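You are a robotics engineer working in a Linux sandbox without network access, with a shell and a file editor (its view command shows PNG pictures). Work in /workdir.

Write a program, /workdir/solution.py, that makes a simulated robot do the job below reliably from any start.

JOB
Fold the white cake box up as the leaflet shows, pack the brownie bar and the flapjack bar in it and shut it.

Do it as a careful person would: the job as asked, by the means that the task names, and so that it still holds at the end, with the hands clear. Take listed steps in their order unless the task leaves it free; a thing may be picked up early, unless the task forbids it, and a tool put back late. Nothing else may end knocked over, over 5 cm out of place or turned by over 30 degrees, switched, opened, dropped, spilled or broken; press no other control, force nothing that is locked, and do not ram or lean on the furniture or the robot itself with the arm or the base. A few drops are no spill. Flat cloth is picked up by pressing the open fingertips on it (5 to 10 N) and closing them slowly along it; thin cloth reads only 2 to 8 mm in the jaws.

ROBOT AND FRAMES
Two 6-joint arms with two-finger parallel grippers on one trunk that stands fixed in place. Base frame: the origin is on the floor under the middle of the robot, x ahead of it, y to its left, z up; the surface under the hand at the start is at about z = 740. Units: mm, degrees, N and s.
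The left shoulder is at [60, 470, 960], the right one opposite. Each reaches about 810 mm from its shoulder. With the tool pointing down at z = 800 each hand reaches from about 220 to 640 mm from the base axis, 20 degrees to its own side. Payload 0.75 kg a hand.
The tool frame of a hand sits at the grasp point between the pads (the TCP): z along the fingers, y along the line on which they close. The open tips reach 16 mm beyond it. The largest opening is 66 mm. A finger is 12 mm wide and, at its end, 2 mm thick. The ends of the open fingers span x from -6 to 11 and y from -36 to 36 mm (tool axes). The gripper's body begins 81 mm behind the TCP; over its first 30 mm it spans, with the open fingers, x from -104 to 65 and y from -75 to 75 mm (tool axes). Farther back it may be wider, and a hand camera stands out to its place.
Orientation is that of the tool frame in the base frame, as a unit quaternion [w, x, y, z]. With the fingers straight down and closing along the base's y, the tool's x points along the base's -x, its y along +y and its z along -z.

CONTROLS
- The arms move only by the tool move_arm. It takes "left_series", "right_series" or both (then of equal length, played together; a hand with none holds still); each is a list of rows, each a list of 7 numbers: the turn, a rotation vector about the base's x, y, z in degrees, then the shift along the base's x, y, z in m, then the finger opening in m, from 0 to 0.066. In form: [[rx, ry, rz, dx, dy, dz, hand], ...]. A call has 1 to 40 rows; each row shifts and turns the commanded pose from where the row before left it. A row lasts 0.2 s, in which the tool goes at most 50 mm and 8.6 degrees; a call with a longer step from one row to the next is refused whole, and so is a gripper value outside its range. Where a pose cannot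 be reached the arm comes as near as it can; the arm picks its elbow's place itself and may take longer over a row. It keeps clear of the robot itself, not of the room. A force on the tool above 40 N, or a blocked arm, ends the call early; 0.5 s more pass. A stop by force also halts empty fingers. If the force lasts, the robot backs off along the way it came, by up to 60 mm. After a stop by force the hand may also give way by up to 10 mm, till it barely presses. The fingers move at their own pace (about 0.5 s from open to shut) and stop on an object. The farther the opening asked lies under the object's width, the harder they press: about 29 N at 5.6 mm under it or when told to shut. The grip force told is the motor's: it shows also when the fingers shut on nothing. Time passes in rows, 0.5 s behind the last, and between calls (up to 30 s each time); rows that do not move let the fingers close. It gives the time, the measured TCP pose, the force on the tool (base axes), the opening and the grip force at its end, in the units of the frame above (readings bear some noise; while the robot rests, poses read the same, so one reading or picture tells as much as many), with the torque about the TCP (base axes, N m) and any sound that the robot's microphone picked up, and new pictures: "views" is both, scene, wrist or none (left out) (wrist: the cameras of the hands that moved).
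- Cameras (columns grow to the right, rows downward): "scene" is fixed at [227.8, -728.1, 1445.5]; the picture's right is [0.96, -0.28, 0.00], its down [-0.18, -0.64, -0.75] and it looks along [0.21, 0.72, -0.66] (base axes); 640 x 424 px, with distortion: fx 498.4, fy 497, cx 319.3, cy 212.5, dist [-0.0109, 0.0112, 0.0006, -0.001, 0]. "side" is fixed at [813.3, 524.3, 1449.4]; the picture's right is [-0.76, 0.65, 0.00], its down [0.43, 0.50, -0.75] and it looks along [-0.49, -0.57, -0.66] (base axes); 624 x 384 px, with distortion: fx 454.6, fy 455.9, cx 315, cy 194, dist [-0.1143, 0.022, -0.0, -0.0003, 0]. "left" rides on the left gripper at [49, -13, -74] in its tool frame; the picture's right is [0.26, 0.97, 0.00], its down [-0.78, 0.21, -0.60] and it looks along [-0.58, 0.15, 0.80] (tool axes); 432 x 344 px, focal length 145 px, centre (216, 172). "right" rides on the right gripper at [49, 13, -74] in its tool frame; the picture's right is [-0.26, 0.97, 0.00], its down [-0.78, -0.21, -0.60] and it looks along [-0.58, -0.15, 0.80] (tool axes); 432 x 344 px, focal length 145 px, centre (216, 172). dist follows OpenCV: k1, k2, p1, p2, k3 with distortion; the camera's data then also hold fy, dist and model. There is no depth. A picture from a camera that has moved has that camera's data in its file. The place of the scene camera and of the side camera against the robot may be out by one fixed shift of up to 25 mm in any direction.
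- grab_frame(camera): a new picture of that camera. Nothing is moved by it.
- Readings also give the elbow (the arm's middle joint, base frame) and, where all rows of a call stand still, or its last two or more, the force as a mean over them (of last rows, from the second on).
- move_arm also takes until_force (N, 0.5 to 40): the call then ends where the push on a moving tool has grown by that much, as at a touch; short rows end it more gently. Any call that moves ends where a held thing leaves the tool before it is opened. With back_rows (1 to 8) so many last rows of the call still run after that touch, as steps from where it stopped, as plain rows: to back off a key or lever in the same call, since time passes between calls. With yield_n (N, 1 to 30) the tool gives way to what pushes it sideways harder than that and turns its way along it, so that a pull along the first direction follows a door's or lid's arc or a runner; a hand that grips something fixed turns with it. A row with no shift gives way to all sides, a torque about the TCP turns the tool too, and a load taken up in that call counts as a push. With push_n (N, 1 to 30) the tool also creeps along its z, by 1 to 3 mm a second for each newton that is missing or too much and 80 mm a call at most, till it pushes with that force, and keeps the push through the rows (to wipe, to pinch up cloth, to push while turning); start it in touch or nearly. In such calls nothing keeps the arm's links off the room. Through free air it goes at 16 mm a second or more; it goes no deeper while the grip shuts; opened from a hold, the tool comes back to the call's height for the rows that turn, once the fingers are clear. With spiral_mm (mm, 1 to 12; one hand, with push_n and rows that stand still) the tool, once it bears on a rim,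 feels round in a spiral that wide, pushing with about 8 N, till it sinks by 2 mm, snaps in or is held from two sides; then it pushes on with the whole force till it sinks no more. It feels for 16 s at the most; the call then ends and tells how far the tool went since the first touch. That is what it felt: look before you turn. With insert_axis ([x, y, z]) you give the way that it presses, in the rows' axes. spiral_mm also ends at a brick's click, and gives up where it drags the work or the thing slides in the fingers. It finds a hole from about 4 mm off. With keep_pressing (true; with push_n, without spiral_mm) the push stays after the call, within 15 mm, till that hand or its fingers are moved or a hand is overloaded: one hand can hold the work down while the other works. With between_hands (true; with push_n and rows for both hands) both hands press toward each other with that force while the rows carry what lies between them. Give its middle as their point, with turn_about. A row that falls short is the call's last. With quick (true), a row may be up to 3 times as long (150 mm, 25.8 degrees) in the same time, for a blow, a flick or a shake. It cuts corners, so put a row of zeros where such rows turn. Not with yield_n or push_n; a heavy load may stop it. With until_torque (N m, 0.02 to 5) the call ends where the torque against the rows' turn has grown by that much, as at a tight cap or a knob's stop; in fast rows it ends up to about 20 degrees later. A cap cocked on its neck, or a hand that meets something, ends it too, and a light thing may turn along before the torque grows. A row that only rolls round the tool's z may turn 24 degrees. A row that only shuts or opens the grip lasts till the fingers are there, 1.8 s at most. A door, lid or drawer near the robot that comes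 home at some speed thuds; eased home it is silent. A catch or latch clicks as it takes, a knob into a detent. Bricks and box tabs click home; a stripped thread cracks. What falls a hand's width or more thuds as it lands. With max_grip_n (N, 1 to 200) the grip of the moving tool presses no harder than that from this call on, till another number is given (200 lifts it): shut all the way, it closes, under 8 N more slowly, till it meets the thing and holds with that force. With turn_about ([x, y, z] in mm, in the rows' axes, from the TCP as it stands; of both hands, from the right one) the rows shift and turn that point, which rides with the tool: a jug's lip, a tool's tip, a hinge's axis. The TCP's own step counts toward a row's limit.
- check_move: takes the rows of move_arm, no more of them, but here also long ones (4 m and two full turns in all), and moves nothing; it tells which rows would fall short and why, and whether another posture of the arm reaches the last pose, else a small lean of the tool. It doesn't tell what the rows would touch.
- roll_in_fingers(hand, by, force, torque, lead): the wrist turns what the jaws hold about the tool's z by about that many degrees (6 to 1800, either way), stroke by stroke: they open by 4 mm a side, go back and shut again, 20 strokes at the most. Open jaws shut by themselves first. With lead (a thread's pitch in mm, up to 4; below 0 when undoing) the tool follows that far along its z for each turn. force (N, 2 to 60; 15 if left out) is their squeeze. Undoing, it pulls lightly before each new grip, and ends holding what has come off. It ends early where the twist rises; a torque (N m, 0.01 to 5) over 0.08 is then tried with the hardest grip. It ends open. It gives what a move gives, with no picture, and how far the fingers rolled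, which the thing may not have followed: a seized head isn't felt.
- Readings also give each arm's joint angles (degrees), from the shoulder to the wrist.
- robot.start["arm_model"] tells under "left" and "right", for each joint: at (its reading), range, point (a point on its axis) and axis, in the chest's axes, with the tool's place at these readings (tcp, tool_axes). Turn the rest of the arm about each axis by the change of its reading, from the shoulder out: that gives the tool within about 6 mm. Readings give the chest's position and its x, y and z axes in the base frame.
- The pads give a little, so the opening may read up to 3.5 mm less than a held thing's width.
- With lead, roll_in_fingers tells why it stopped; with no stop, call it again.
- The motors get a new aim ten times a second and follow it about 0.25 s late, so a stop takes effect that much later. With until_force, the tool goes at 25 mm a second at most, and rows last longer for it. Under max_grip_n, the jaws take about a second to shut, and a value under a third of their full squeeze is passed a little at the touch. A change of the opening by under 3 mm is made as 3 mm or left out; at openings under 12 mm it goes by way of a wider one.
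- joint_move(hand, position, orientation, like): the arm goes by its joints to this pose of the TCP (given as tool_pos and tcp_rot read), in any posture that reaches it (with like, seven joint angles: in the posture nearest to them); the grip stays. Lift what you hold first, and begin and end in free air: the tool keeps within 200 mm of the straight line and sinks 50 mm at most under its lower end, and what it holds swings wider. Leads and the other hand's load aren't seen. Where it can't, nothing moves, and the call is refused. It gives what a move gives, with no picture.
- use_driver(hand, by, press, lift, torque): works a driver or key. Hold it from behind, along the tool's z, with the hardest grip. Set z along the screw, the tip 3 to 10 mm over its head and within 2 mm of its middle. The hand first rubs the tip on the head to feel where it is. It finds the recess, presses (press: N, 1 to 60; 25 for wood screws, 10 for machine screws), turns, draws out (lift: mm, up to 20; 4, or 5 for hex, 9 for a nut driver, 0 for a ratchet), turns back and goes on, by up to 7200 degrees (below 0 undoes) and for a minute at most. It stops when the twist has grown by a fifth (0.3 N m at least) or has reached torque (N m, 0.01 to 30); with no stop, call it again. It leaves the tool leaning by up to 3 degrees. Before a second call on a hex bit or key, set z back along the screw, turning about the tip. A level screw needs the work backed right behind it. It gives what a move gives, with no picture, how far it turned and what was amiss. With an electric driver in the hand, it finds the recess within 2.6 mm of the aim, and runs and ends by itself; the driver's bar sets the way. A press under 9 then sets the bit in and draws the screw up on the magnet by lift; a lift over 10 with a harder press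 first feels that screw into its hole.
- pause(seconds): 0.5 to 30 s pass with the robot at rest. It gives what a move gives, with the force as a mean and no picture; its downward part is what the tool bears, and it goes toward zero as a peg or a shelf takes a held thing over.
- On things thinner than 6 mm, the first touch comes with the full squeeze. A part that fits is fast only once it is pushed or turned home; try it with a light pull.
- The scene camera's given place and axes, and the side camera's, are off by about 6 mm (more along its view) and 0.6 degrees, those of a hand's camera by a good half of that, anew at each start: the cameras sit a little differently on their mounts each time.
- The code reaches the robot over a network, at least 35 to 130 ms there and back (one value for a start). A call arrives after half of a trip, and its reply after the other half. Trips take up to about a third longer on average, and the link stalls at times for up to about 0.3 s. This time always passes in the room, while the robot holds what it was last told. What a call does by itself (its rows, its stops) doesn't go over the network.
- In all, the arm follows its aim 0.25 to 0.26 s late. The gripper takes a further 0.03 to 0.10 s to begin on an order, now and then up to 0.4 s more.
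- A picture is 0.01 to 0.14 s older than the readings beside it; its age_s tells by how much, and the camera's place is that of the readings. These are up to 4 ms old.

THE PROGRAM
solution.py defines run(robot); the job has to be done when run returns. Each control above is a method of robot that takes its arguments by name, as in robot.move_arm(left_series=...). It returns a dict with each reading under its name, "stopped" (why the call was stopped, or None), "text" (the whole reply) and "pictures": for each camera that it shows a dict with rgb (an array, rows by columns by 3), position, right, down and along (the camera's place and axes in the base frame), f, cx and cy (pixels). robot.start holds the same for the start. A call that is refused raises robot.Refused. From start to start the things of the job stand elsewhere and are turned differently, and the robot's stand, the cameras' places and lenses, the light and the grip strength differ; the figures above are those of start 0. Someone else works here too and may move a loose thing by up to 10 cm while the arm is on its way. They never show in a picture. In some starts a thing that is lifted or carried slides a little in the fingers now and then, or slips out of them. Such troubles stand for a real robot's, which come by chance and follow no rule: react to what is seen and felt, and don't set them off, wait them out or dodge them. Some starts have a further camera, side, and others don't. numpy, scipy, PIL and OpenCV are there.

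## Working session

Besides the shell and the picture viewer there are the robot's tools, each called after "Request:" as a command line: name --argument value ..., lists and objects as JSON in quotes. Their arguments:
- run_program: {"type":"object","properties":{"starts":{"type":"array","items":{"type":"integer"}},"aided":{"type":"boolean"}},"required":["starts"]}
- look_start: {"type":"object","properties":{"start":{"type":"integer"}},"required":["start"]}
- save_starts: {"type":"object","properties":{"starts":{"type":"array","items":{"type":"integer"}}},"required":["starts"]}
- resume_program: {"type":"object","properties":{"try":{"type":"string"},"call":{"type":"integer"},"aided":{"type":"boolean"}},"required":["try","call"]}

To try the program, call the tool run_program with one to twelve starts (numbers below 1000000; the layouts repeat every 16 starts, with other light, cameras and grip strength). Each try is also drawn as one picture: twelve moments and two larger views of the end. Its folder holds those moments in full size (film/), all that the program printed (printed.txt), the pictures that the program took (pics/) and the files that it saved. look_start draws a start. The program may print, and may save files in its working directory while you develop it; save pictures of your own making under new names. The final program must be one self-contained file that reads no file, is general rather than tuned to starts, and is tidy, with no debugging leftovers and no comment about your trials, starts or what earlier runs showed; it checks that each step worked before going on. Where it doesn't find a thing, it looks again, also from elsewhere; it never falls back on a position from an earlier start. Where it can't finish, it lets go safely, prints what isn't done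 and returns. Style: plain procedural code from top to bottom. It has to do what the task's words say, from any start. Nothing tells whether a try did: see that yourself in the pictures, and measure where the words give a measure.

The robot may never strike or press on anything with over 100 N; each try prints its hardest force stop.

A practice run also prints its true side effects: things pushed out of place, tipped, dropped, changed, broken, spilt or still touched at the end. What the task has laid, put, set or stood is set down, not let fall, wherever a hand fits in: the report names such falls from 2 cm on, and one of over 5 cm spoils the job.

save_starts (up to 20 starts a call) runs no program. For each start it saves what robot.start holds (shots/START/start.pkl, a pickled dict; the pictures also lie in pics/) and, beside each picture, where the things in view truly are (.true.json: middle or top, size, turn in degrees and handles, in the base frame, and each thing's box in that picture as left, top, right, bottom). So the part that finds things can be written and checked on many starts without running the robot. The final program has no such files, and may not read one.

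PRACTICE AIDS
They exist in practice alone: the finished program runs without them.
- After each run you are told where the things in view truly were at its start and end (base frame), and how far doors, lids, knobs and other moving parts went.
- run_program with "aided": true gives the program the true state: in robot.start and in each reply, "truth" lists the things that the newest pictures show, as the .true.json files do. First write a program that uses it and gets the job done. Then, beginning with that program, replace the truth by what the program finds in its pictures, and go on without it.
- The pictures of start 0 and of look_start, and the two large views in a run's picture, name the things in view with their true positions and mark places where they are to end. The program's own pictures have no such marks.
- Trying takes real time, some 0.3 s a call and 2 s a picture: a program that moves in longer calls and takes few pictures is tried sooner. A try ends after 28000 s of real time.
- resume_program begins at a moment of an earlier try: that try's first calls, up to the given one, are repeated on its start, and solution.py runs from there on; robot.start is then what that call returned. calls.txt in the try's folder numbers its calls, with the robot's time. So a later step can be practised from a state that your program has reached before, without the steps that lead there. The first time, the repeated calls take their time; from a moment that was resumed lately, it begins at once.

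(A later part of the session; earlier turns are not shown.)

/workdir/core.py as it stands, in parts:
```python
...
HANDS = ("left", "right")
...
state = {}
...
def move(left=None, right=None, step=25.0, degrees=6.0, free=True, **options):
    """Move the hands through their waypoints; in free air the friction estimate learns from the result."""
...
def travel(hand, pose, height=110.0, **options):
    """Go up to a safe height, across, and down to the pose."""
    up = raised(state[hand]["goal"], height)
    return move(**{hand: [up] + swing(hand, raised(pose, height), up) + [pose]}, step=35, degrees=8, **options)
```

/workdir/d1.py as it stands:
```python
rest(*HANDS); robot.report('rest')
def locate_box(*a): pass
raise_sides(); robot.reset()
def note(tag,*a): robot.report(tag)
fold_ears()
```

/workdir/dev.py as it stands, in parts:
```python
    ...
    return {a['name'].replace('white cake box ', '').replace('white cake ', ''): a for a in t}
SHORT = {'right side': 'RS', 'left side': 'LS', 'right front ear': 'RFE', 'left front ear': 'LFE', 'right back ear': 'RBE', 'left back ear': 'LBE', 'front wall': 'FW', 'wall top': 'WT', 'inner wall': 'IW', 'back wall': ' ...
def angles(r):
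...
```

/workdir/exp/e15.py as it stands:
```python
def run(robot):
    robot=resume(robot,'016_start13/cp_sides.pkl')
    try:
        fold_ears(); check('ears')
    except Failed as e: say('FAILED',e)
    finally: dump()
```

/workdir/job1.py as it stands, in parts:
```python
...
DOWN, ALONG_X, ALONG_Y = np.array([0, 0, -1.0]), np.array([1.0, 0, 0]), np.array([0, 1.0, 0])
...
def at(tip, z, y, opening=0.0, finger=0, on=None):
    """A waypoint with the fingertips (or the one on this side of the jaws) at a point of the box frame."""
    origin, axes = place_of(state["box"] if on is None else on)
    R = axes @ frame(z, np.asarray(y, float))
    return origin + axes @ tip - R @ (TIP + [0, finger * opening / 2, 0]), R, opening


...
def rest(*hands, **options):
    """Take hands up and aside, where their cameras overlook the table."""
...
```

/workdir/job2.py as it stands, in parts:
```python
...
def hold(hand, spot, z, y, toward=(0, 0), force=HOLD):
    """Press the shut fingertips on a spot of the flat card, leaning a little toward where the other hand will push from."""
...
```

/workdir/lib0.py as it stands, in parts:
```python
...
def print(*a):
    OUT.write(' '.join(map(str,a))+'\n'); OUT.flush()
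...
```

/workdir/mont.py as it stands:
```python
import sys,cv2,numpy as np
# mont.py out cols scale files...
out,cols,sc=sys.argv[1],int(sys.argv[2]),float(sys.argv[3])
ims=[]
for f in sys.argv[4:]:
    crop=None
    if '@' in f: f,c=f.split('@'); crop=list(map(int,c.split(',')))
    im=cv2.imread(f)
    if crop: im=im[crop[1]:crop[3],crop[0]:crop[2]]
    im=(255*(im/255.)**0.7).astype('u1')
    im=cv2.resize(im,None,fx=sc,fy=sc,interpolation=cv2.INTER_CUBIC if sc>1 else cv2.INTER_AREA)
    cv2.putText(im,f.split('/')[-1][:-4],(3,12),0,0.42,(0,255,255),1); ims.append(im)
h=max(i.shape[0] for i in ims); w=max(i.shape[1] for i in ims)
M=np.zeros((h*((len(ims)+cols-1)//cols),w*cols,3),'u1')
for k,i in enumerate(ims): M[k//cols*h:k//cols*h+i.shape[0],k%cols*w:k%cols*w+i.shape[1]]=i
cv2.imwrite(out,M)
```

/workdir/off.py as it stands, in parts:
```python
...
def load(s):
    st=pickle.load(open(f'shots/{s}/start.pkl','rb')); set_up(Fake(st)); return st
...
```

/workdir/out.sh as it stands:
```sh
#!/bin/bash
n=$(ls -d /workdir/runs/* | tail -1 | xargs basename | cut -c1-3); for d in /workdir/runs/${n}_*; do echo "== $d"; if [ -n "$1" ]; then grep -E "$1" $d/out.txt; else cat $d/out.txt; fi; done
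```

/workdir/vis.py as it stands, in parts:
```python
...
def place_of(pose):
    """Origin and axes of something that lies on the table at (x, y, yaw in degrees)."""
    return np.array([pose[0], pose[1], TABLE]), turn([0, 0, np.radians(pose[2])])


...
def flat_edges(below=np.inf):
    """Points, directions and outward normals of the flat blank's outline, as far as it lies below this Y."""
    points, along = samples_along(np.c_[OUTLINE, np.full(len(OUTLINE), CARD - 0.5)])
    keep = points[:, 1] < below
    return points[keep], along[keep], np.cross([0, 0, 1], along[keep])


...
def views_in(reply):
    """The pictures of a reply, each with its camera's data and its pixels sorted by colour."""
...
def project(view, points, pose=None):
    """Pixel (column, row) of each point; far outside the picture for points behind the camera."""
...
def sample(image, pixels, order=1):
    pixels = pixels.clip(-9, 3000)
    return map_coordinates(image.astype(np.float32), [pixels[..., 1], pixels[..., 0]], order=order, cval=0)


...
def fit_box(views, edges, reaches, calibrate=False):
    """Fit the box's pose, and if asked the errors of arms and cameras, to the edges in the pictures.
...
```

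```bash
cd /workdir && ./out.sh
```

```text
== /workdir/runs/017_start13
#117 beside R tip=[ 121.7 -117.8   28.6] miss=[-0.3  1.4  0.6] F=[4. 2. 4.] w=0 
#118 square R tip=[ 105.6 -103.4   32.7] miss=[ 23.6 -28.2   4.7] F=[ -8. -30.   9.] w=59 dbox [-1.1  2.5 -0.2] tilt 1 RS=70 LS=104 LBE=21 FW=1 BW=-4 LID=3
#119 pinched R tip=[110.2 -75.8  32.9] miss=[ 23.2 -27.6   4.9] F=[16. -9.  1.] w=11 dbox [5.9 7.5 4.8] RS=70 LS=92 LBE=10
  STOP 120 stopped in row 5 (left hand): the force on the tool passed its limit at 49 N (the readings are from after the stop); the commanded pose is now the mea
#120 free R tip=[114.8 -72.9  44.7] miss=[0. 0. 0.] F=[5. 4. 4.] w=50 dbox [-5.1  6.5  1.8] RS=70 LS=89 LBE=8
#122 beside R tip=[-123.7 -120.4   22.3] miss=[-1.7 -1.2 -5.7] F=[-1.  0.  6.] w=0 
#123 square R tip=[-82.1 -74.9  29.8] miss=[-0.1  0.3  1.8] F=[ -9. -11.   3.] w=60 dbox [53.9 56.5  2.8] RS=68 LS=67 RBE=2 LBE=8
#124 pinched R tip=[-86.  -47.9  30.3] miss=[1.  0.3 2.3] F=[ -8. -11.   3.] w=12 dbox [53.9 56.5  2.8] RS=68 LS=67 RBE=1 LBE=8
#125 free R tip=[-95.6 -51.8  74. ] miss=[-2.6 -3.6 -6. ] F=[-0. -2. -8.] w=50 dbox [53.9 56.5  2.8] RS=68 LS=67 RBE=1 LBE=8
#130 touch R tip=[  0.4 -29.6   5.7] miss=[0.4 0.4 3.7] F=[ -8. -10.  11.] w=0 
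#131 press R tip=[  0.9 -29.7   5.4] miss=[0. 0. 0.] F=[ 5.  7. 28.] w=0 
#133 beside L tip=[134.3 107.3  60.1] miss=[ 12.3 -11.9  32.1] F=[ 3. -2.  4.] w=0 
#134 square L tip=[95.3 70.2 49.6] miss=[13.3 -5.4 20.2] F=[-13.  12.   2.] w=60 dbox [52.9 58.5  3.8] RS=68 LS=67 RBE=1 LBE=8
#135 pinched L tip=[101.6  43.   58.9] miss=[14.6 -5.2 30.6] F=[ 19. -16.  -4.] w=12 dbox [52.9 58.5  3.8] RS=68 LS=67 RBE=1 LBE=8
#136 free L tip=[116.5  34.9 126.9] miss=[ 23.5 -13.6  45.8] F=[-4.  3. -6.] w=50 dbox [52.9 58.5  3.8] RS=68 LS=67 RBE=1 LBE=8
#138 beside L tip=[-122.4  121.    42.8] miss=[-0.4  1.8 14.8] F=[ 1. -2.  6.] w=0 
#139 square L tip=[-75.   68.9  34.6] miss=[ 6.9 -5.8  8. ] F=[-1.  1.  5.] w=60 dbox [52.9 57.5  3.8] RS=88 LS=67 RBE=-3 LBE=8
#140 pinched L tip=[-77.7  43.   33.5] miss=[ 9.3 -5.2  5.8] F=[-7. 11.  2.] w=12 dbox [52.9 57.5  3.8] RS=70 LS=67 RBE=-1 LBE=8
#141 free L tip=[-75.4  30.3 112.9] miss=[ 17.6 -17.6  34. ] F=[ 0.  1. -8.] w=50 dbox [52.9 57.5  3.8] RS=70 LS=67 RBE=-1 LBE=8
CHECKPOINT ears 141
```

```bash
cd /workdir && ls runs/017_start13/pics/*right.png | head -4; P=runs/017_start13/pics; F=($(ls $P/*right.png)); S=($(ls $P/*scene.png)); python3 mont.py v/a.png 2 1.3 ${F[1]} ${S[1]}@150,100,450,330 ${F[2]} ${S[2]}@150,100,450,330
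```

```text
runs/017_start13/pics/150_right.png
runs/017_start13/pics/151_right.png
runs/017_start13/pics/152_right.png
runs/017_start13/pics/155_right.png
```

View /workdir/v/a.png

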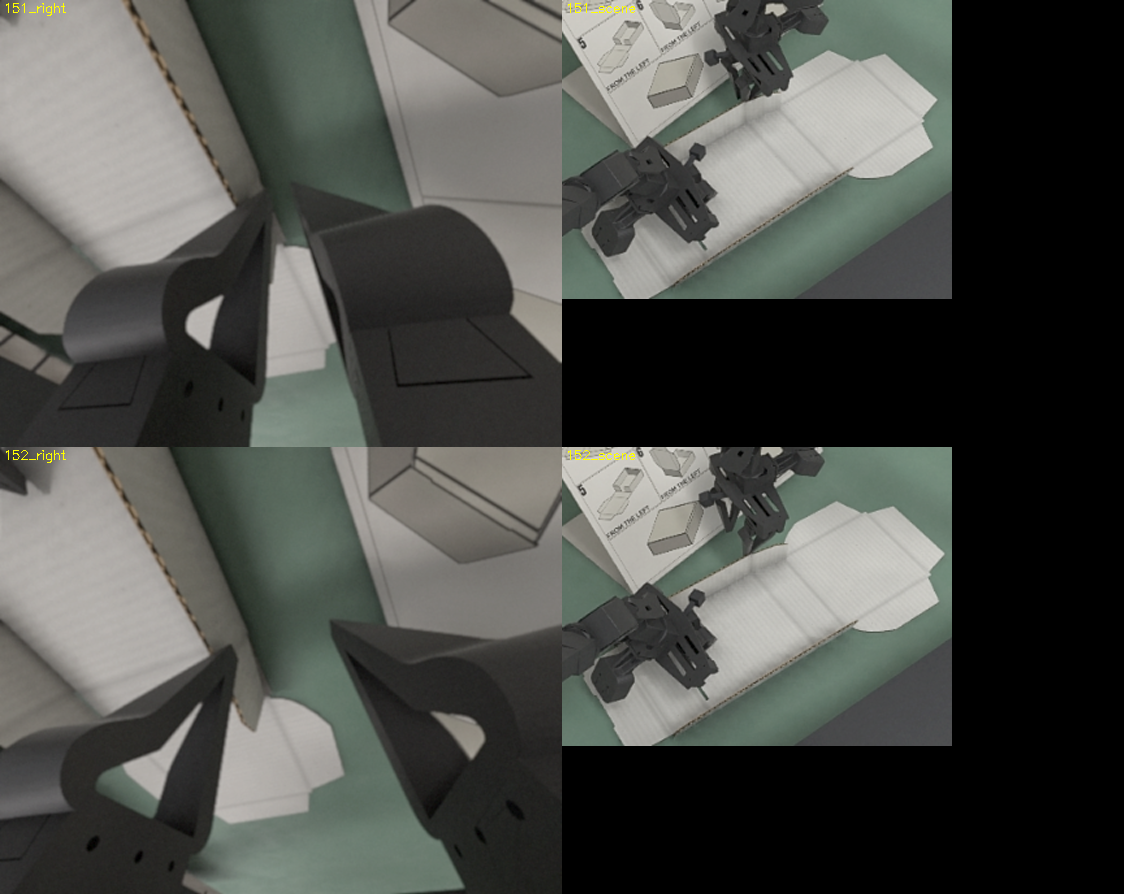

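```bash
cd /workdir && cat > job3.py <<'E'


def fold_ear(hand, side, end):
    """Sweep an ear round with the inner finger and pinch it against its side, so that it springs back to about square."""
    z, y = (0, -0.8 * end, -1), -end * ALONG_X

    def fingers(inner, outer, along, height):
        return at((side * (inner + outer) / 2, end * (83.2 + along), height), z, y, outer - inner)

    def sweep(angle, outer):
        across, along = 45 * np.sin(np.radians(angle)), 45 * np.cos(np.radians(angle))
        inner = 89 - 0.94 * across
        return fingers(inner, max(inner, outer), along + 6.5, 17 + 0.3 * across)

    travel(hand, fingers(108, 108, 52, 70), 85)
    move(**{hand: fingers(108, 108, 52, 14)}, step=10)
    note("beside", hand)
    move(**{hand: [sweep(angle, outer) for angle, outer in ((0, 0), (20, 0), (40, 80), (60, 105), (80, 110), (100, 110))]},
         step=8, free=False, views="both")
    note("square", hand)
    move(**{hand: [sweep(120, 110), sweep(140, 106), sweep(155, 100), fingers(79, 93, -36, 20)]}, step=6, free=False, views="both")
    note("pinched", hand)
    move(**{hand: [fingers(62, 108, -28, 26), fingers(58, 108, 5, 75)]}, step=10, free=False, views="both")
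    note("free", hand)


def fold_ears():
    for side in (1, -1):
        fold_ear("right", side, -1)
    rest("left")
    hold("right", (0, -30), (0, 0.65, -1), ALONG_X)
    for side in (1, -1):
        fold_ear("left", side, 1)
E
python3 dr.py core.py vis.py job1.py job2.py job3.py d1.py;  ./mk.sh core.py vis.py job1.py job2.py job3.py dev.py exp/e15.py
```

```text
rest                         t=3 hands 159 plate 190 leaf 275 table 308 extra 999 q3>71 |q4|<8 q5>70 |q6|<53
beside                       t=55 hands 69 plate 218 leaf 29 table 35 extra 999 q3>53 |q4|<56 q5>46 |q6|<131
square                       t=59 hands 115 plate 192 leaf 34 table 36 extra 999 q3>92 |q4|<60 q5>42 |q6|<74
pinched                      t=61 hands 95 plate 200 leaf 48 table 41 extra 999 q3>85 |q4|<57 q5>41 |q6|<80
free                         t=64 hands 93 plate 206 leaf 45 table 44 extra 999 q3>86 |q4|<55 q5>41 |q6|<81
beside                       t=68 hands 113 plate 12 leaf 82 table 35 extra 999 q3>92 |q4|<102 q5>31 |q6|<82
square                       t=72 hands 114 plate 19 leaf 175 table 36 extra 999 q3>126 |q4|<100 q5>29 |q6|<48
pinched                      t=74 hands 87 plate 35 leaf 178 table 41 extra 999 q3>121 |q4|<92 q5>26 |q6|<51
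free                         t=77 hands 91 plate 36 leaf 184 table 44 extra 999 q3>122 |q4|<91 q5>26 |q6|<63
touch                        t=86 hands 122 plate 70 leaf 113 table 38 extra 999 q3>84 |q4|<71 q5>27 |q6|<122
press                        t=86 hands 999 plate 999 leaf 999 table 999 extra 999 q3>999 |q4|<0 q5>999 |q6|<0
beside                       t=93 hands 183 plate 190 leaf 29 table 35 extra 999 q3>80 |q4|<53 q5>44 |q6|<89
square                       t=96 hands 119 plate 192 leaf 34 table 36 extra 999 q3>79 |q4|<57 q5>40 |q6|<88
pinched                      t=99 hands 95 plate 200 leaf 47 table 41 extra 999 q3>70 |q4|<51 q5>41 |q6|<95
free                         t=101 hands 96 plate 206 leaf 45 table 44 extra 999 q3>71 |q4|<49 q5>42 |q6|<95
beside                       t=106 hands 112 plate 12 leaf 82 table 35 extra 999 q3>79 |q4|<101 q5>25 |q6|<95
square                       t=110 hands 119 plate 19 leaf 175 table 36 extra 999 q3>112 |q4|<99 q5>24 |q6|<66
pinched                      t=112 hands 95 plate 35 leaf 178 table 41 extra 999 q3>107 |q4|<81 q5>22 |q6|<71
free                         t=115 hands 97 plate 36 leaf 184 table 44 extra 999 q3>107 |q4|<79 q5>23 |q6|<79
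```

Request:
resume_program --try "016_start13" --call 115 --aided true

```text
start 13: the program ran to its end; ended at 343 s after 26 calls; force stops 1, the hardest at 47 N; side effects: cake box is still touched; picture: runs/018_start13/film.png
truly, at the start (base frame, mm): white cake box middle [364.0, -102.0, 742.0], turned 156.0 degrees; brownie bar middle [355.0, 180.0, 749.0], turned 138.0 degrees; white cake box inside top [363.0, -104.0, 743.0], turned 156.0 degrees; flapjack bar middle [493.0, 163.0, 749.0], turned 89.0 degrees; white cake box back wall middle [318.0, -206.0, 742.0], turned to -0.0 degrees (shut 90.0, open 0.0); white cake box right side middle [264.0, -59.0, 742.0], turned to 0.0 degrees (shut 90.0, open 0.0); white cake box right back ear middle [220.0, -162.0, 742.0], turned to 0.0 degrees (shut 90.0, open 0.0); white cake box left side middle [463.0, -146.0, 742.0], turned to -0.0 degrees (shut 90.0, open 0.0); white cake box front wall middle [409.0, 2.0, 742.0], turned to -0.0 degrees (shut 90.0, open 0.0); white cake box left back ear middle [418.0, -249.0, 742.0], turned to 0.0 degrees (shut 90.0, open 0.0); white cake box right front ear middle [310.0, 44.0, 742.0], turned to -0.0 degrees (shut 90.0, open 0.0); white cake box wall top middle [421.0, 29.0, 742.0], turned to 0.0 degrees (shut 90.0, open 0.0); white cake box lid middle [275.0, -305.0, 741.0], turned to 0.0 degrees (shut 90.0, open 0.0); white cake box left front ear middle [508.0, -42.0, 742.0], turned to 0.0 degrees (shut 90.0, open 0.0); white cake box right lid wing middle [184.0, -269.0, 742.0], turned to 0.0 degrees (shut 90.0, open 0.0); white cake box inner wall middle [433.0, 56.0, 742.0], turned to 0.0 degrees (shut 90.0, open 0.0)
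truly, at the end (base frame, mm): white cake box middle [389.0, -87.0, 742.0], turned -175.0 degrees; brownie bar middle [475.0, 296.0, 749.0], turned 83.0 degrees; white cake box inside top [389.0, -88.0, 743.0], turned -175.0 degrees; flapjack bar middle [328.0, 290.0, 749.0], turned 90.0 degrees; white cake box right front ear middle [309.0, 10.0, 774.0], turned to 47.1 degrees (shut 90.0, open 0.0); white cake box right side middle [298.0, -94.0, 766.0], turned to 68.2 degrees (shut 90.0, open 0.0); white cake box left side middle [482.0, -78.0, 765.0], turned to 62.6 degrees (shut 90.0, open 0.0); white cake box left front ear middle [449.0, 3.0, 779.0], turned to 88.1 degrees (shut 90.0, open 0.0); white cake box right back ear middle [332.0, -177.0, 777.0], turned to 86.9 degrees (shut 90.0, open 0.0); white cake box front wall middle [379.0, 26.0, 741.0], turned to -0.0 degrees (shut 90.0, open 0.0); white cake box wall top middle [377.0, 56.0, 741.0], turned to 0.0 degrees (shut 90.0, open 0.0); white cake box inner wall middle [374.0, 85.0, 742.0], turned to 0.0 degrees (shut 90.0, open 0.0); white cake box left back ear middle [464.0, -165.0, 779.0], turned to 87.5 degrees (shut 90.0, open 0.0); white cake box back wall middle [399.0, -199.0, 741.0], turned to -0.0 degrees (shut 90.0, open 0.0); white cake box lid middle [408.0, -307.0, 741.0], turned to 0.0 degrees (shut 90.0, open 0.0); white cake box right lid wing middle [311.0, -319.0, 742.0], turned to 0.1 degrees (shut 90.0, open 0.0)
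truly, parts that move: white cake box back wall turns from 90 (shut) to 0 (open) degrees: -0 at the start, -0 to -0 on the way, -0 at the end; white cake box right side turns from 90 (shut) to 0 (open) degrees: 0 at the start, 0 to 76.1 on the way, 68.2 at the end; white cake box right back ear turns from 90 (shut) to 0 (open) degrees: 0 at the start, -0.5 to 169.4 on the way, 86.9 at the end; white cake box left side turns from 90 (shut) to 0 (open) degrees: -0 at the start, -0 to 77.3 on the way, 62.6 at the end; white cake box front wall turns from 90 (shut) to 0 (open) degrees: -0 at the start, -0 to 0.1 on the way, -0 at the end; white cake box left back ear turns from 90 (shut) to 0 (open) degrees: 0 at the start, 0 to 170.9 on the way, 87.5 at the end; white cake box right front ear turns from 90 (shut) to 0 (open) degrees: -0 at the start, -0.5 to 91.5 on the way, 47.1 at the end; white cake box wall top turns from 90 (shut) to 0 (open) degrees: 0 at the start, 0 to 0 on the way, 0 at the end
```

```bash
cd /workdir && ./out.sh
```

```text
== /workdir/runs/018_start13
#117 beside R tip=[ 110.6 -132.3   18.8] miss=[2.6 2.9 4.8] F=[-10.  -7.   8.] w=0 
#118 square R tip=[ 77.1 -83.5  26.1] miss=[-1.5 -1.6 -4.2] F=[-12.  -9.   4.] w=63 dbox [-1.1  1.5 -0.2] RS=70 LS=67 LBE=97
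#119 pinched R tip=[ 85.8 -49.5  17. ] miss=[-0.2 -2.3 -3. ] F=[-10.  -9.   5.] w=14 dbox [-1.1  1.5 -0.2] RS=70 LS=76 LBE=171
#120 free R tip=[ 80.8 -87.4  73.2] miss=[-2.2  0.8 -1.8] F=[13.  7. -7.] w=50 dbox [-1.1  1.5 -0.2] RS=70 LS=64 LBE=88
#122 beside R tip=[-111.5 -134.5   14. ] miss=[-3.5  0.7 -0. ] F=[-7. -5.  7.] w=0 
#123 square R tip=[-78.7 -83.   29.9] miss=[-0.  -1.1 -0.4] F=[-6. -9.  5.] w=63 dbox [-1.1  2.5 -0.2] RS=69 LS=64 RBE=97 LBE=88
#124 pinched R tip=[-85.1 -46.6  21.8] miss=[0.9 0.6 1.8] F=[-5. -9.  7.] w=14 dbox [-1.1  2.5 -0.2] RS=76 LS=64 RBE=169 LBE=88
#125 free R tip=[-82.9 -88.2  74.5] miss=[ 0.1 -0.  -0.5] F=[ 7.  9. -9.] w=50 dbox [-1.1  2.5 -0.2] RS=65 LS=64 RBE=87 LBE=88
#130 touch R tip=[  0.9 -28.7   5.5] miss=[0.9 1.3 3.5] F=[-8. -9. 10.] w=0 
#131 press R tip=[  1.4 -28.6   5.2] miss=[0. 0. 0.] F=[ 4.  7. 26.] w=0 
#133 beside L tip=[114.7 137.6  19.3] miss=[6.7 2.4 5.3] F=[-8.  6.  8.] w=0 
#134 square L tip=[73.5 81.3 26.3] miss=[-5.2 -0.6 -4. ] F=[-13.   8.   5.] w=63 dbox [-2.1 12.5 -0.2] RS=65 LS=66 LFE=112 RBE=87 LBE=88
#135 pinched L tip=[82.3 47.  17.4] miss=[-3.7 -0.2 -2.6] F=[-14.  12.   5.] w=14 dbox [-2.1 12.5 -0.2] RS=65 LS=77 LFE=171 RBE=87 LBE=88
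#136 free L tip=[79.6 85.9 75.5] miss=[-3.4 -2.3  0.5] F=[ 13. -10.  -7.] w=50 dbox [-2.1 12.5 -0.2] RS=65 LS=63 LFE=89 RBE=87 LBE=88
  STOP 138 stopped in row 7 (left hand): the force on the tool passed its limit at 47 N (the readings are from after the stop); the commanded pose is now the mea
#138 beside L tip=[-110.1  135.5   26.5] miss=[0. 0. 0.] F=[ 5. -5. -8.] w=0 
#139 square L tip=[-76.9  82.3  36.6] miss=[1.8 0.4 6.3] F=[-7.  8.  5.] w=63 dbox [-0.1 -3.5  0.8] RS=70 LS=63 RFE=92 LFE=88 RBE=87 LBE=88
#140 pinched L tip=[-84.1  47.9  25.8] miss=[1.9 0.7 5.8] F=[-6.  9.  5.] w=14 dbox [ -2.1 -39.5   8.8] RS=70 LS=63 RFE=71 LFE=88 RBE=87 LBE=88
#141 free L tip=[-82.6  85.6  82.9] miss=[ 0.4 -2.6  7.9] F=[ 7. -8. -8.] w=50 dbox [ -0.1 -44.5   8.8] RS=68 LS=63 RFE=47 LFE=88 RBE=87 LBE=88
CHECKPOINT ears 141
```

```bash
cd /workdir && P=runs/018_start13/pics; S=($(ls $P/*scene.png)); python3 mont.py v/a.png 2 0.9 ${S[3]} ${S[9]} ${S[7]} ${S[11]}; ls runs/018_start13/film
```

```text
00_276s.png
01_285s.png
02_290s.png
03_298s.png
04_301s.png
05_303s.png
06_325s.png
07_328s.png
08_330s.png
09_338s.png
10_343s.png
11_343s.png
```

View /workdir/v/a.png

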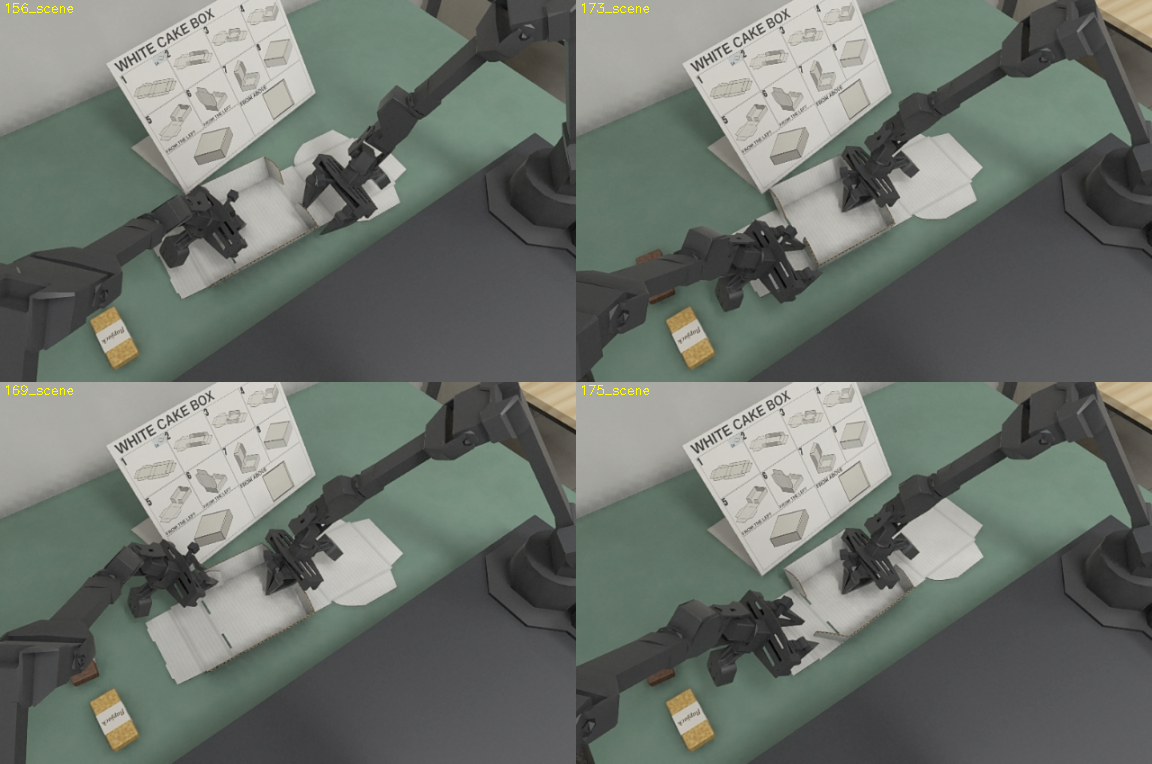

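```bash
cd /workdir && sed -n 136,141p runs/018_start13/calls.txt | cut -c1-300; head -c 1500 runs/018_start13/printed.txt; python3 mont.py v/a.png 2 0.9 runs/018_start13/film/08_330s.png runs/018_start13/film/09_338s.png; python3 - <<'E'
import pickle,numpy as np
L=pickle.load(open('/workdir/runs/018_start13/log.pkl','rb'))
for n,r,q,b in L:
    if n in(123,139): print(r['text'][:900])
E
```

```text
136 329.9 s move_arm
137 332.9 s move_arm
138 334.8 s move_arm
139 338.2 s move_arm
140 340.8 s move_arm
141 343.1 s move_arm
t: 298.0
left_tool_pos: [382.7, -8.0, 757.1]
left_tcp_rot: [-0.17, -0.667, 0.689, -0.229]
left_wrist_force: [-2.9, -4.8, 27.0]
left_ft_torque: [-0.23, 0.12, -0.06]
left_width: 0.0
left_grip_force: 25.6
left_joint angles: [50.1, 46.3, 0.0, 85.5, 42.8, 25.6, 102.8]
left_elbow: [225.1, 272.1, 1124.0]
right_tool_pos: [310.8, -129.3, 785.6]
right_tcp_rot: [-0.237, 0.688, 0.638, 0.252]
right_wrist_force: [-6.1, -8.8, 5.3]
right_ft_torque: [0.21, 0.13, 0.17]
right_width: 62.9
right_grip_force: 0.1
right_joint angles: [41.1, 25.7, 0.0, 127.1, 97.7, 27.6, 44.5]
right_elbow: [198.8, -349.1, 1204.2]
right joints allow a turn about the tool's z of: [130.0, -220.0]
chest position: [-0.2, -0.1, 960.0]
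chest axes: [[1.0, 0.0, 0.0004], [0.0, 1.0, 0.0001], [-0.0004, -0.0001, 1.0]]
t: 338.2
left_tool_pos: [310.9, 56.9, 785.9]
left_tcp_rot: [-0.235, -0.645, 0.691, -0.227]
left_wrist_force: [-6.1, 8.7, 5.0]
left_ft_torque: [-0.12, 0.19, -0.09]
left_width: 62.9
left_grip_force: 0.0
left_joint angles: [48.4, 31.8, 0.0, 111.5, 74.9, 26.8, 68.0]
left_elbow: [198.9, 314.0, 1183.1]
right_tool_pos: [391.9, -83.6, 760.8]
right_tcp_rot: [-0.21, 0.706, 0.644, 0.208]
right_wrist_force: [-0.2, -1.1, 0.6]
right_ft_torque: [0.06, 0.12, 0.02]
right_width: 0.0
right_grip_force: 25.6
right_joint angles: [39.9, 38.9, 0.0, 101.4, 60.6, 28.6, 83.4]
right_elbow: [240.1, -319.0, 1156.0]
left joints allow a turn about the tool's z of: [240.0, -100.0]
chest position: [0.2, -0.0, 960.0]
chest axes: [[1.0, 0.0, 0.0], [0.0, 1.0, 0.0], [0.0, 0.0, 1.0]]
stops so far: 1, the hardest at 47 N
```

View /workdir/v/a.png

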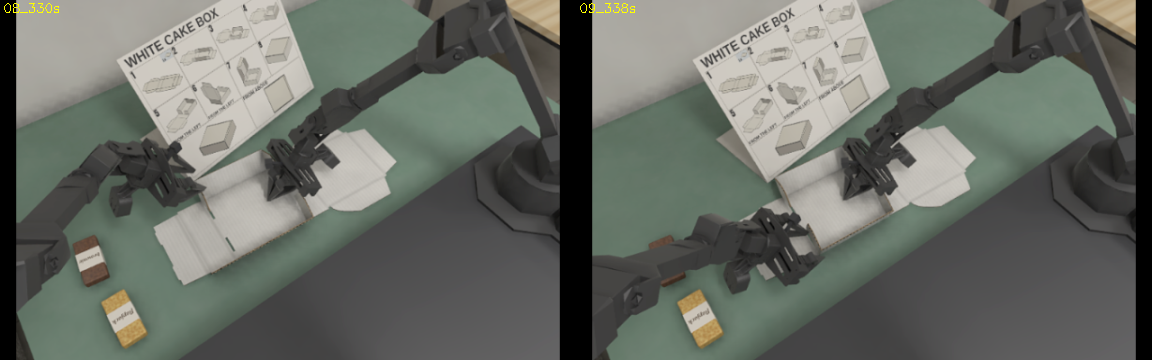

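```bash
cd /workdir && cat > lg.py <<'E'
# offline access to a run's log:  exec(open('lg.py').read()); V=load('018_start13')
import pickle,sys
exec(open('/workdir/core.py').read()+open('/workdir/vis.py').read()+open('/workdir/job1.py').read())
np.set_printoptions(precision=1,suppress=True,linewidth=250)
SHORT = {'right side': 'RS', 'left side': 'LS', 'right front ear': 'RFE', 'left front ear': 'LFE', 'right back ear': 'RBE', 'left back ear': 'LBE', 'front wall': 'FW', 'wall top': 'WT', 'inner wall': 'IW', 'back wall': 'BW', 'lid': 'LID', 'right lid wing': 'RW', 'left lid wing': 'LW', 'lid flap': 'LF'}
def truth(r):
    t = r.get('truth', [])
    if isinstance(t, dict): t = t['things']
    return {a['name'].replace('white cake box ', '').replace('white cake ', ''): a for a in t}
def load(run):
    state.clear(); state.update(pickle.load(open(f'/workdir/runs/{run}/cp_end.pkl','rb'))[1]); V={}
    for n,r,q,b in pickle.load(open(f'/workdir/runs/{run}/log.pkl','rb')):
        for h in HANDS: state[h]['q']=q[h]
        t=truth(r)
        for v in views_in(r):
            v['truth']=t; v['est']=b; v['ang']={s:t[k]['now'] for k,s in SHORT.items() if k in t}; v['qs']=q
            if 'box' in t: v['box']=np.r_[t['box']['centre'][:2],(t['box']['yaw']+360)%360-180]
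            V[n,v['name']]=v
    return V
def top(v,box,z=3,xr=(-150,150),yr=(-360,220),s=2.):
    X,Y=np.meshgrid(np.arange(*xr,1/s),np.arange(*yr,1/s),indexing='ij'); o,B=place_of(box)
    px=project(v,o+np.dstack([X,Y,np.full(X.shape,z)])@B.T).astype('f4')
    im=cv2.remap(v['rgb'],px[...,0],px[...,1],cv2.INTER_CUBIC).clip(0,255).astype('u1')[...,::-1].copy()
    for x in range(-200,201,20):
        i=int((x-xr[0])*s)
        if 0<=i<im.shape[0]: cv2.line(im,(0,i),(12,i),(0,255,255)); cv2.putText(im,str(x),(14,i+4),0,.35,(0,255,255))
    for y in range(-400,301,20):
        j=int((y-yr[0])*s)
        if 0<=j<im.shape[1]: cv2.line(im,(j,0),(j,12),(0,255,255)); cv2.putText(im,str(y),(j-10,24),0,.35,(0,255,255))
    return im
E
cat > t1.py <<'E'
exec(open('lg.py').read()); V=load('018_start13')
for key,yr in (((136,'left'),(95,138)),((134,'left'),(95,138)),((125,'right'),(-135,-95)),((120,'right'),(-135,-95)),((123,'right'),(-135,-95)),((136,'scene'),(95,138)),((136,'scene'),(-135,-95))):
    v=V[key]; state['box']=v['box'].copy()
    e=flat_edges(); k=(e[0][:,1]>147)|(e[0][:,1]<-150); n=fit_box([v],tuple(a[k] for a in e),(6,4,3)); print(key,n,state['box']-v['box'],end=' ')
    o,B=place_of(state['box'])
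    for s in(-1,1):
        X,Y=np.meshgrid(s*np.arange(70,92,.1),np.arange(*yr,2.),indexing='ij'); px=project(v,o+np.dstack([X,Y,np.full(X.shape,2.5)])@B.T)
        p=np.median(sample(v['red'],px),1); d=p[:-10]-p[10:]; print(f'{X[d.argmax()+5,0]:.1f} ({d.max():.0f})',end=' ')
    print()
E
python3 t1.py
```

```text
(136, 'left') [0] [0. 0. 0.] -85.7 (1) 85.0 (51) 
(134, 'left') [0] [0. 0. 0.] -84.7 (1) 87.4 (12) 
(125, 'right') [1] [ 0.1 -0.1  0.1] -75.2 (4) 70.5 (0) 
(120, 'right') [0] [0. 0. 0.] -72.0 (1) 86.6 (5) 
(123, 'right') [2] [ 1.6 -7.2 -0.6] -90.1 (7) 70.5 (0) 
(136, 'scene') [103] [ 1.2 -2.3  0.2] -81.4 (18) 83.4 (16) 
(136, 'scene') [103] [ 1.2 -2.3  0.2] -81.7 (25) 70.5 (0) 
```

```bash
cd /workdir && cat > t1.py <<'E'
exec(open('lg.py').read()); V=load('018_start13')
ims=[top(V[k],V[k]['box'],s=1.2,xr=(-140,140),yr=(-360,220)) for k in ((136,'left'),(125,'right'),(136,'scene'),(125,'scene'))]
cv2.imwrite('v/a.png',np.vstack([np.hstack(ims[:2]),np.hstack(ims[2:])]))
print(V[136,'left']['table'].mean(),V[125,'right']['table'].mean(),V[136,'left']['card'].mean())
E
python3 t1.py
```

```text
0.18696167097329888 0.1305918927648579 0.33834652239448754
```

View /workdir/v/a.png

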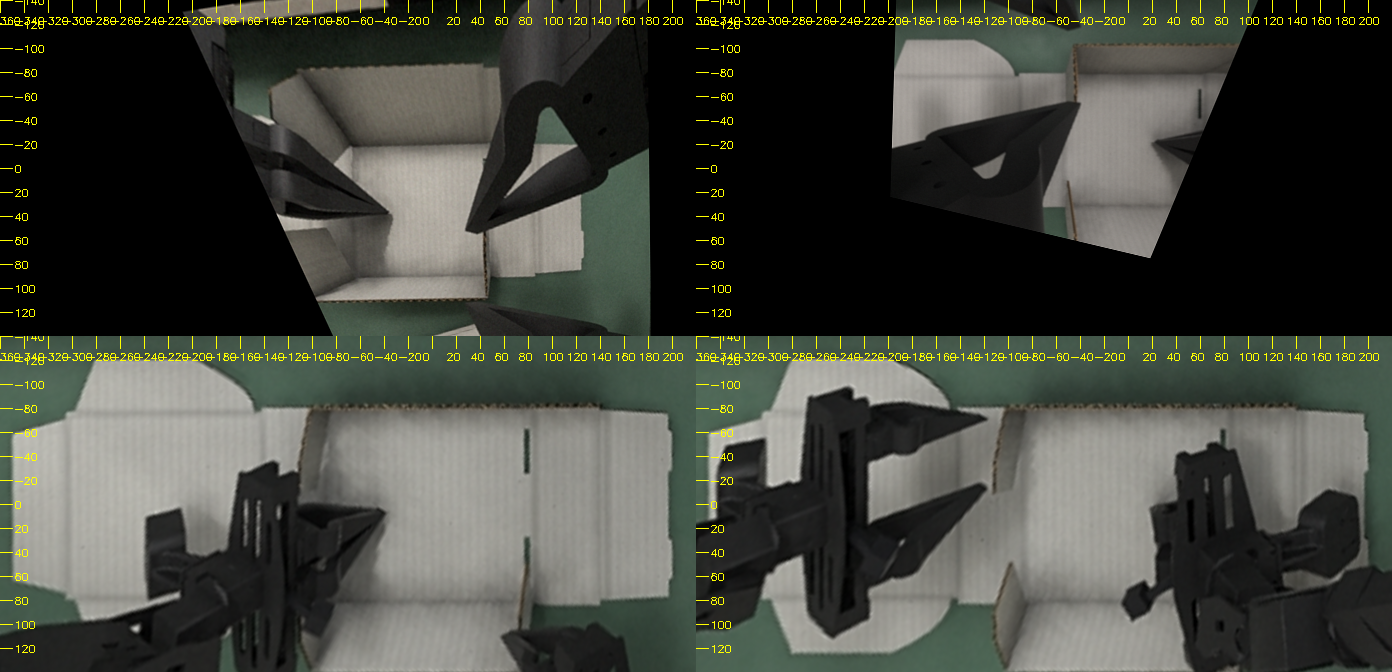

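```bash
cd /workdir && sed -i "s/        t=truth(r)$/        t=truth(r); take_readings(r); q={h:state[h]['q'].copy() for h in HANDS}/" lg.py && cat > t1.py <<'E'
exec(open('lg.py').read()); V=load('018_start13')
for key,yr in (((136,'left'),(95,138)),((134,'left'),(95,138)),((141,'left'),(110,138)),((125,'right'),(-135,-95)),((120,'right'),(-135,-95)),((123,'right'),(-135,-95))):
    v=V[key]; state['box']=v['box'].copy()
    e=flat_edges(); k=(e[0][:,1]>147)|(e[0][:,1]<-150); n=fit_box([v],tuple(a[k] for a in e),(6,4,3)); print(key,n,state['box']-v['box'],end=' ')
    o,B=place_of(state['box'])
    for s in(-1,1):
        X,Y=np.meshgrid(s*np.arange(70,92,.1),np.arange(*yr,2.),indexing='ij'); px=project(v,o+np.dstack([X,Y,np.full(X.shape,2.5)])@B.T)
        p=np.median(sample(v['red'],px),1); d=p[:-10]-p[10:]; print(f'{X[d.argmax()+5,0]:.1f} ({d.max():.0f})',end=' ')
    print()
E
python3 t1.py
```

```text
(136, 'left') [28] [ 0.9 -2.1  0.2] -72.3 (1) 83.3 (33) 
(134, 'left') [22] [ 0.7 -1.9  0.1] -76.9 (1) 83.4 (24) 
(141, 'left') [17] [ 1.4 -1.2 -0.1] -83.4 (26) 83.3 (33) 
(125, 'right') [25] [ 1.  -1.5  0.2] -81.8 (22) 84.1 (2) 
(120, 'right') [32] [ 1.8 -0.4  0. ] -91.4 (0) 81.8 (29) 
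(123, 'right') [15] [ 2.9 -1.5 -0.1] -82.5 (25) 70.5 (0) 
```

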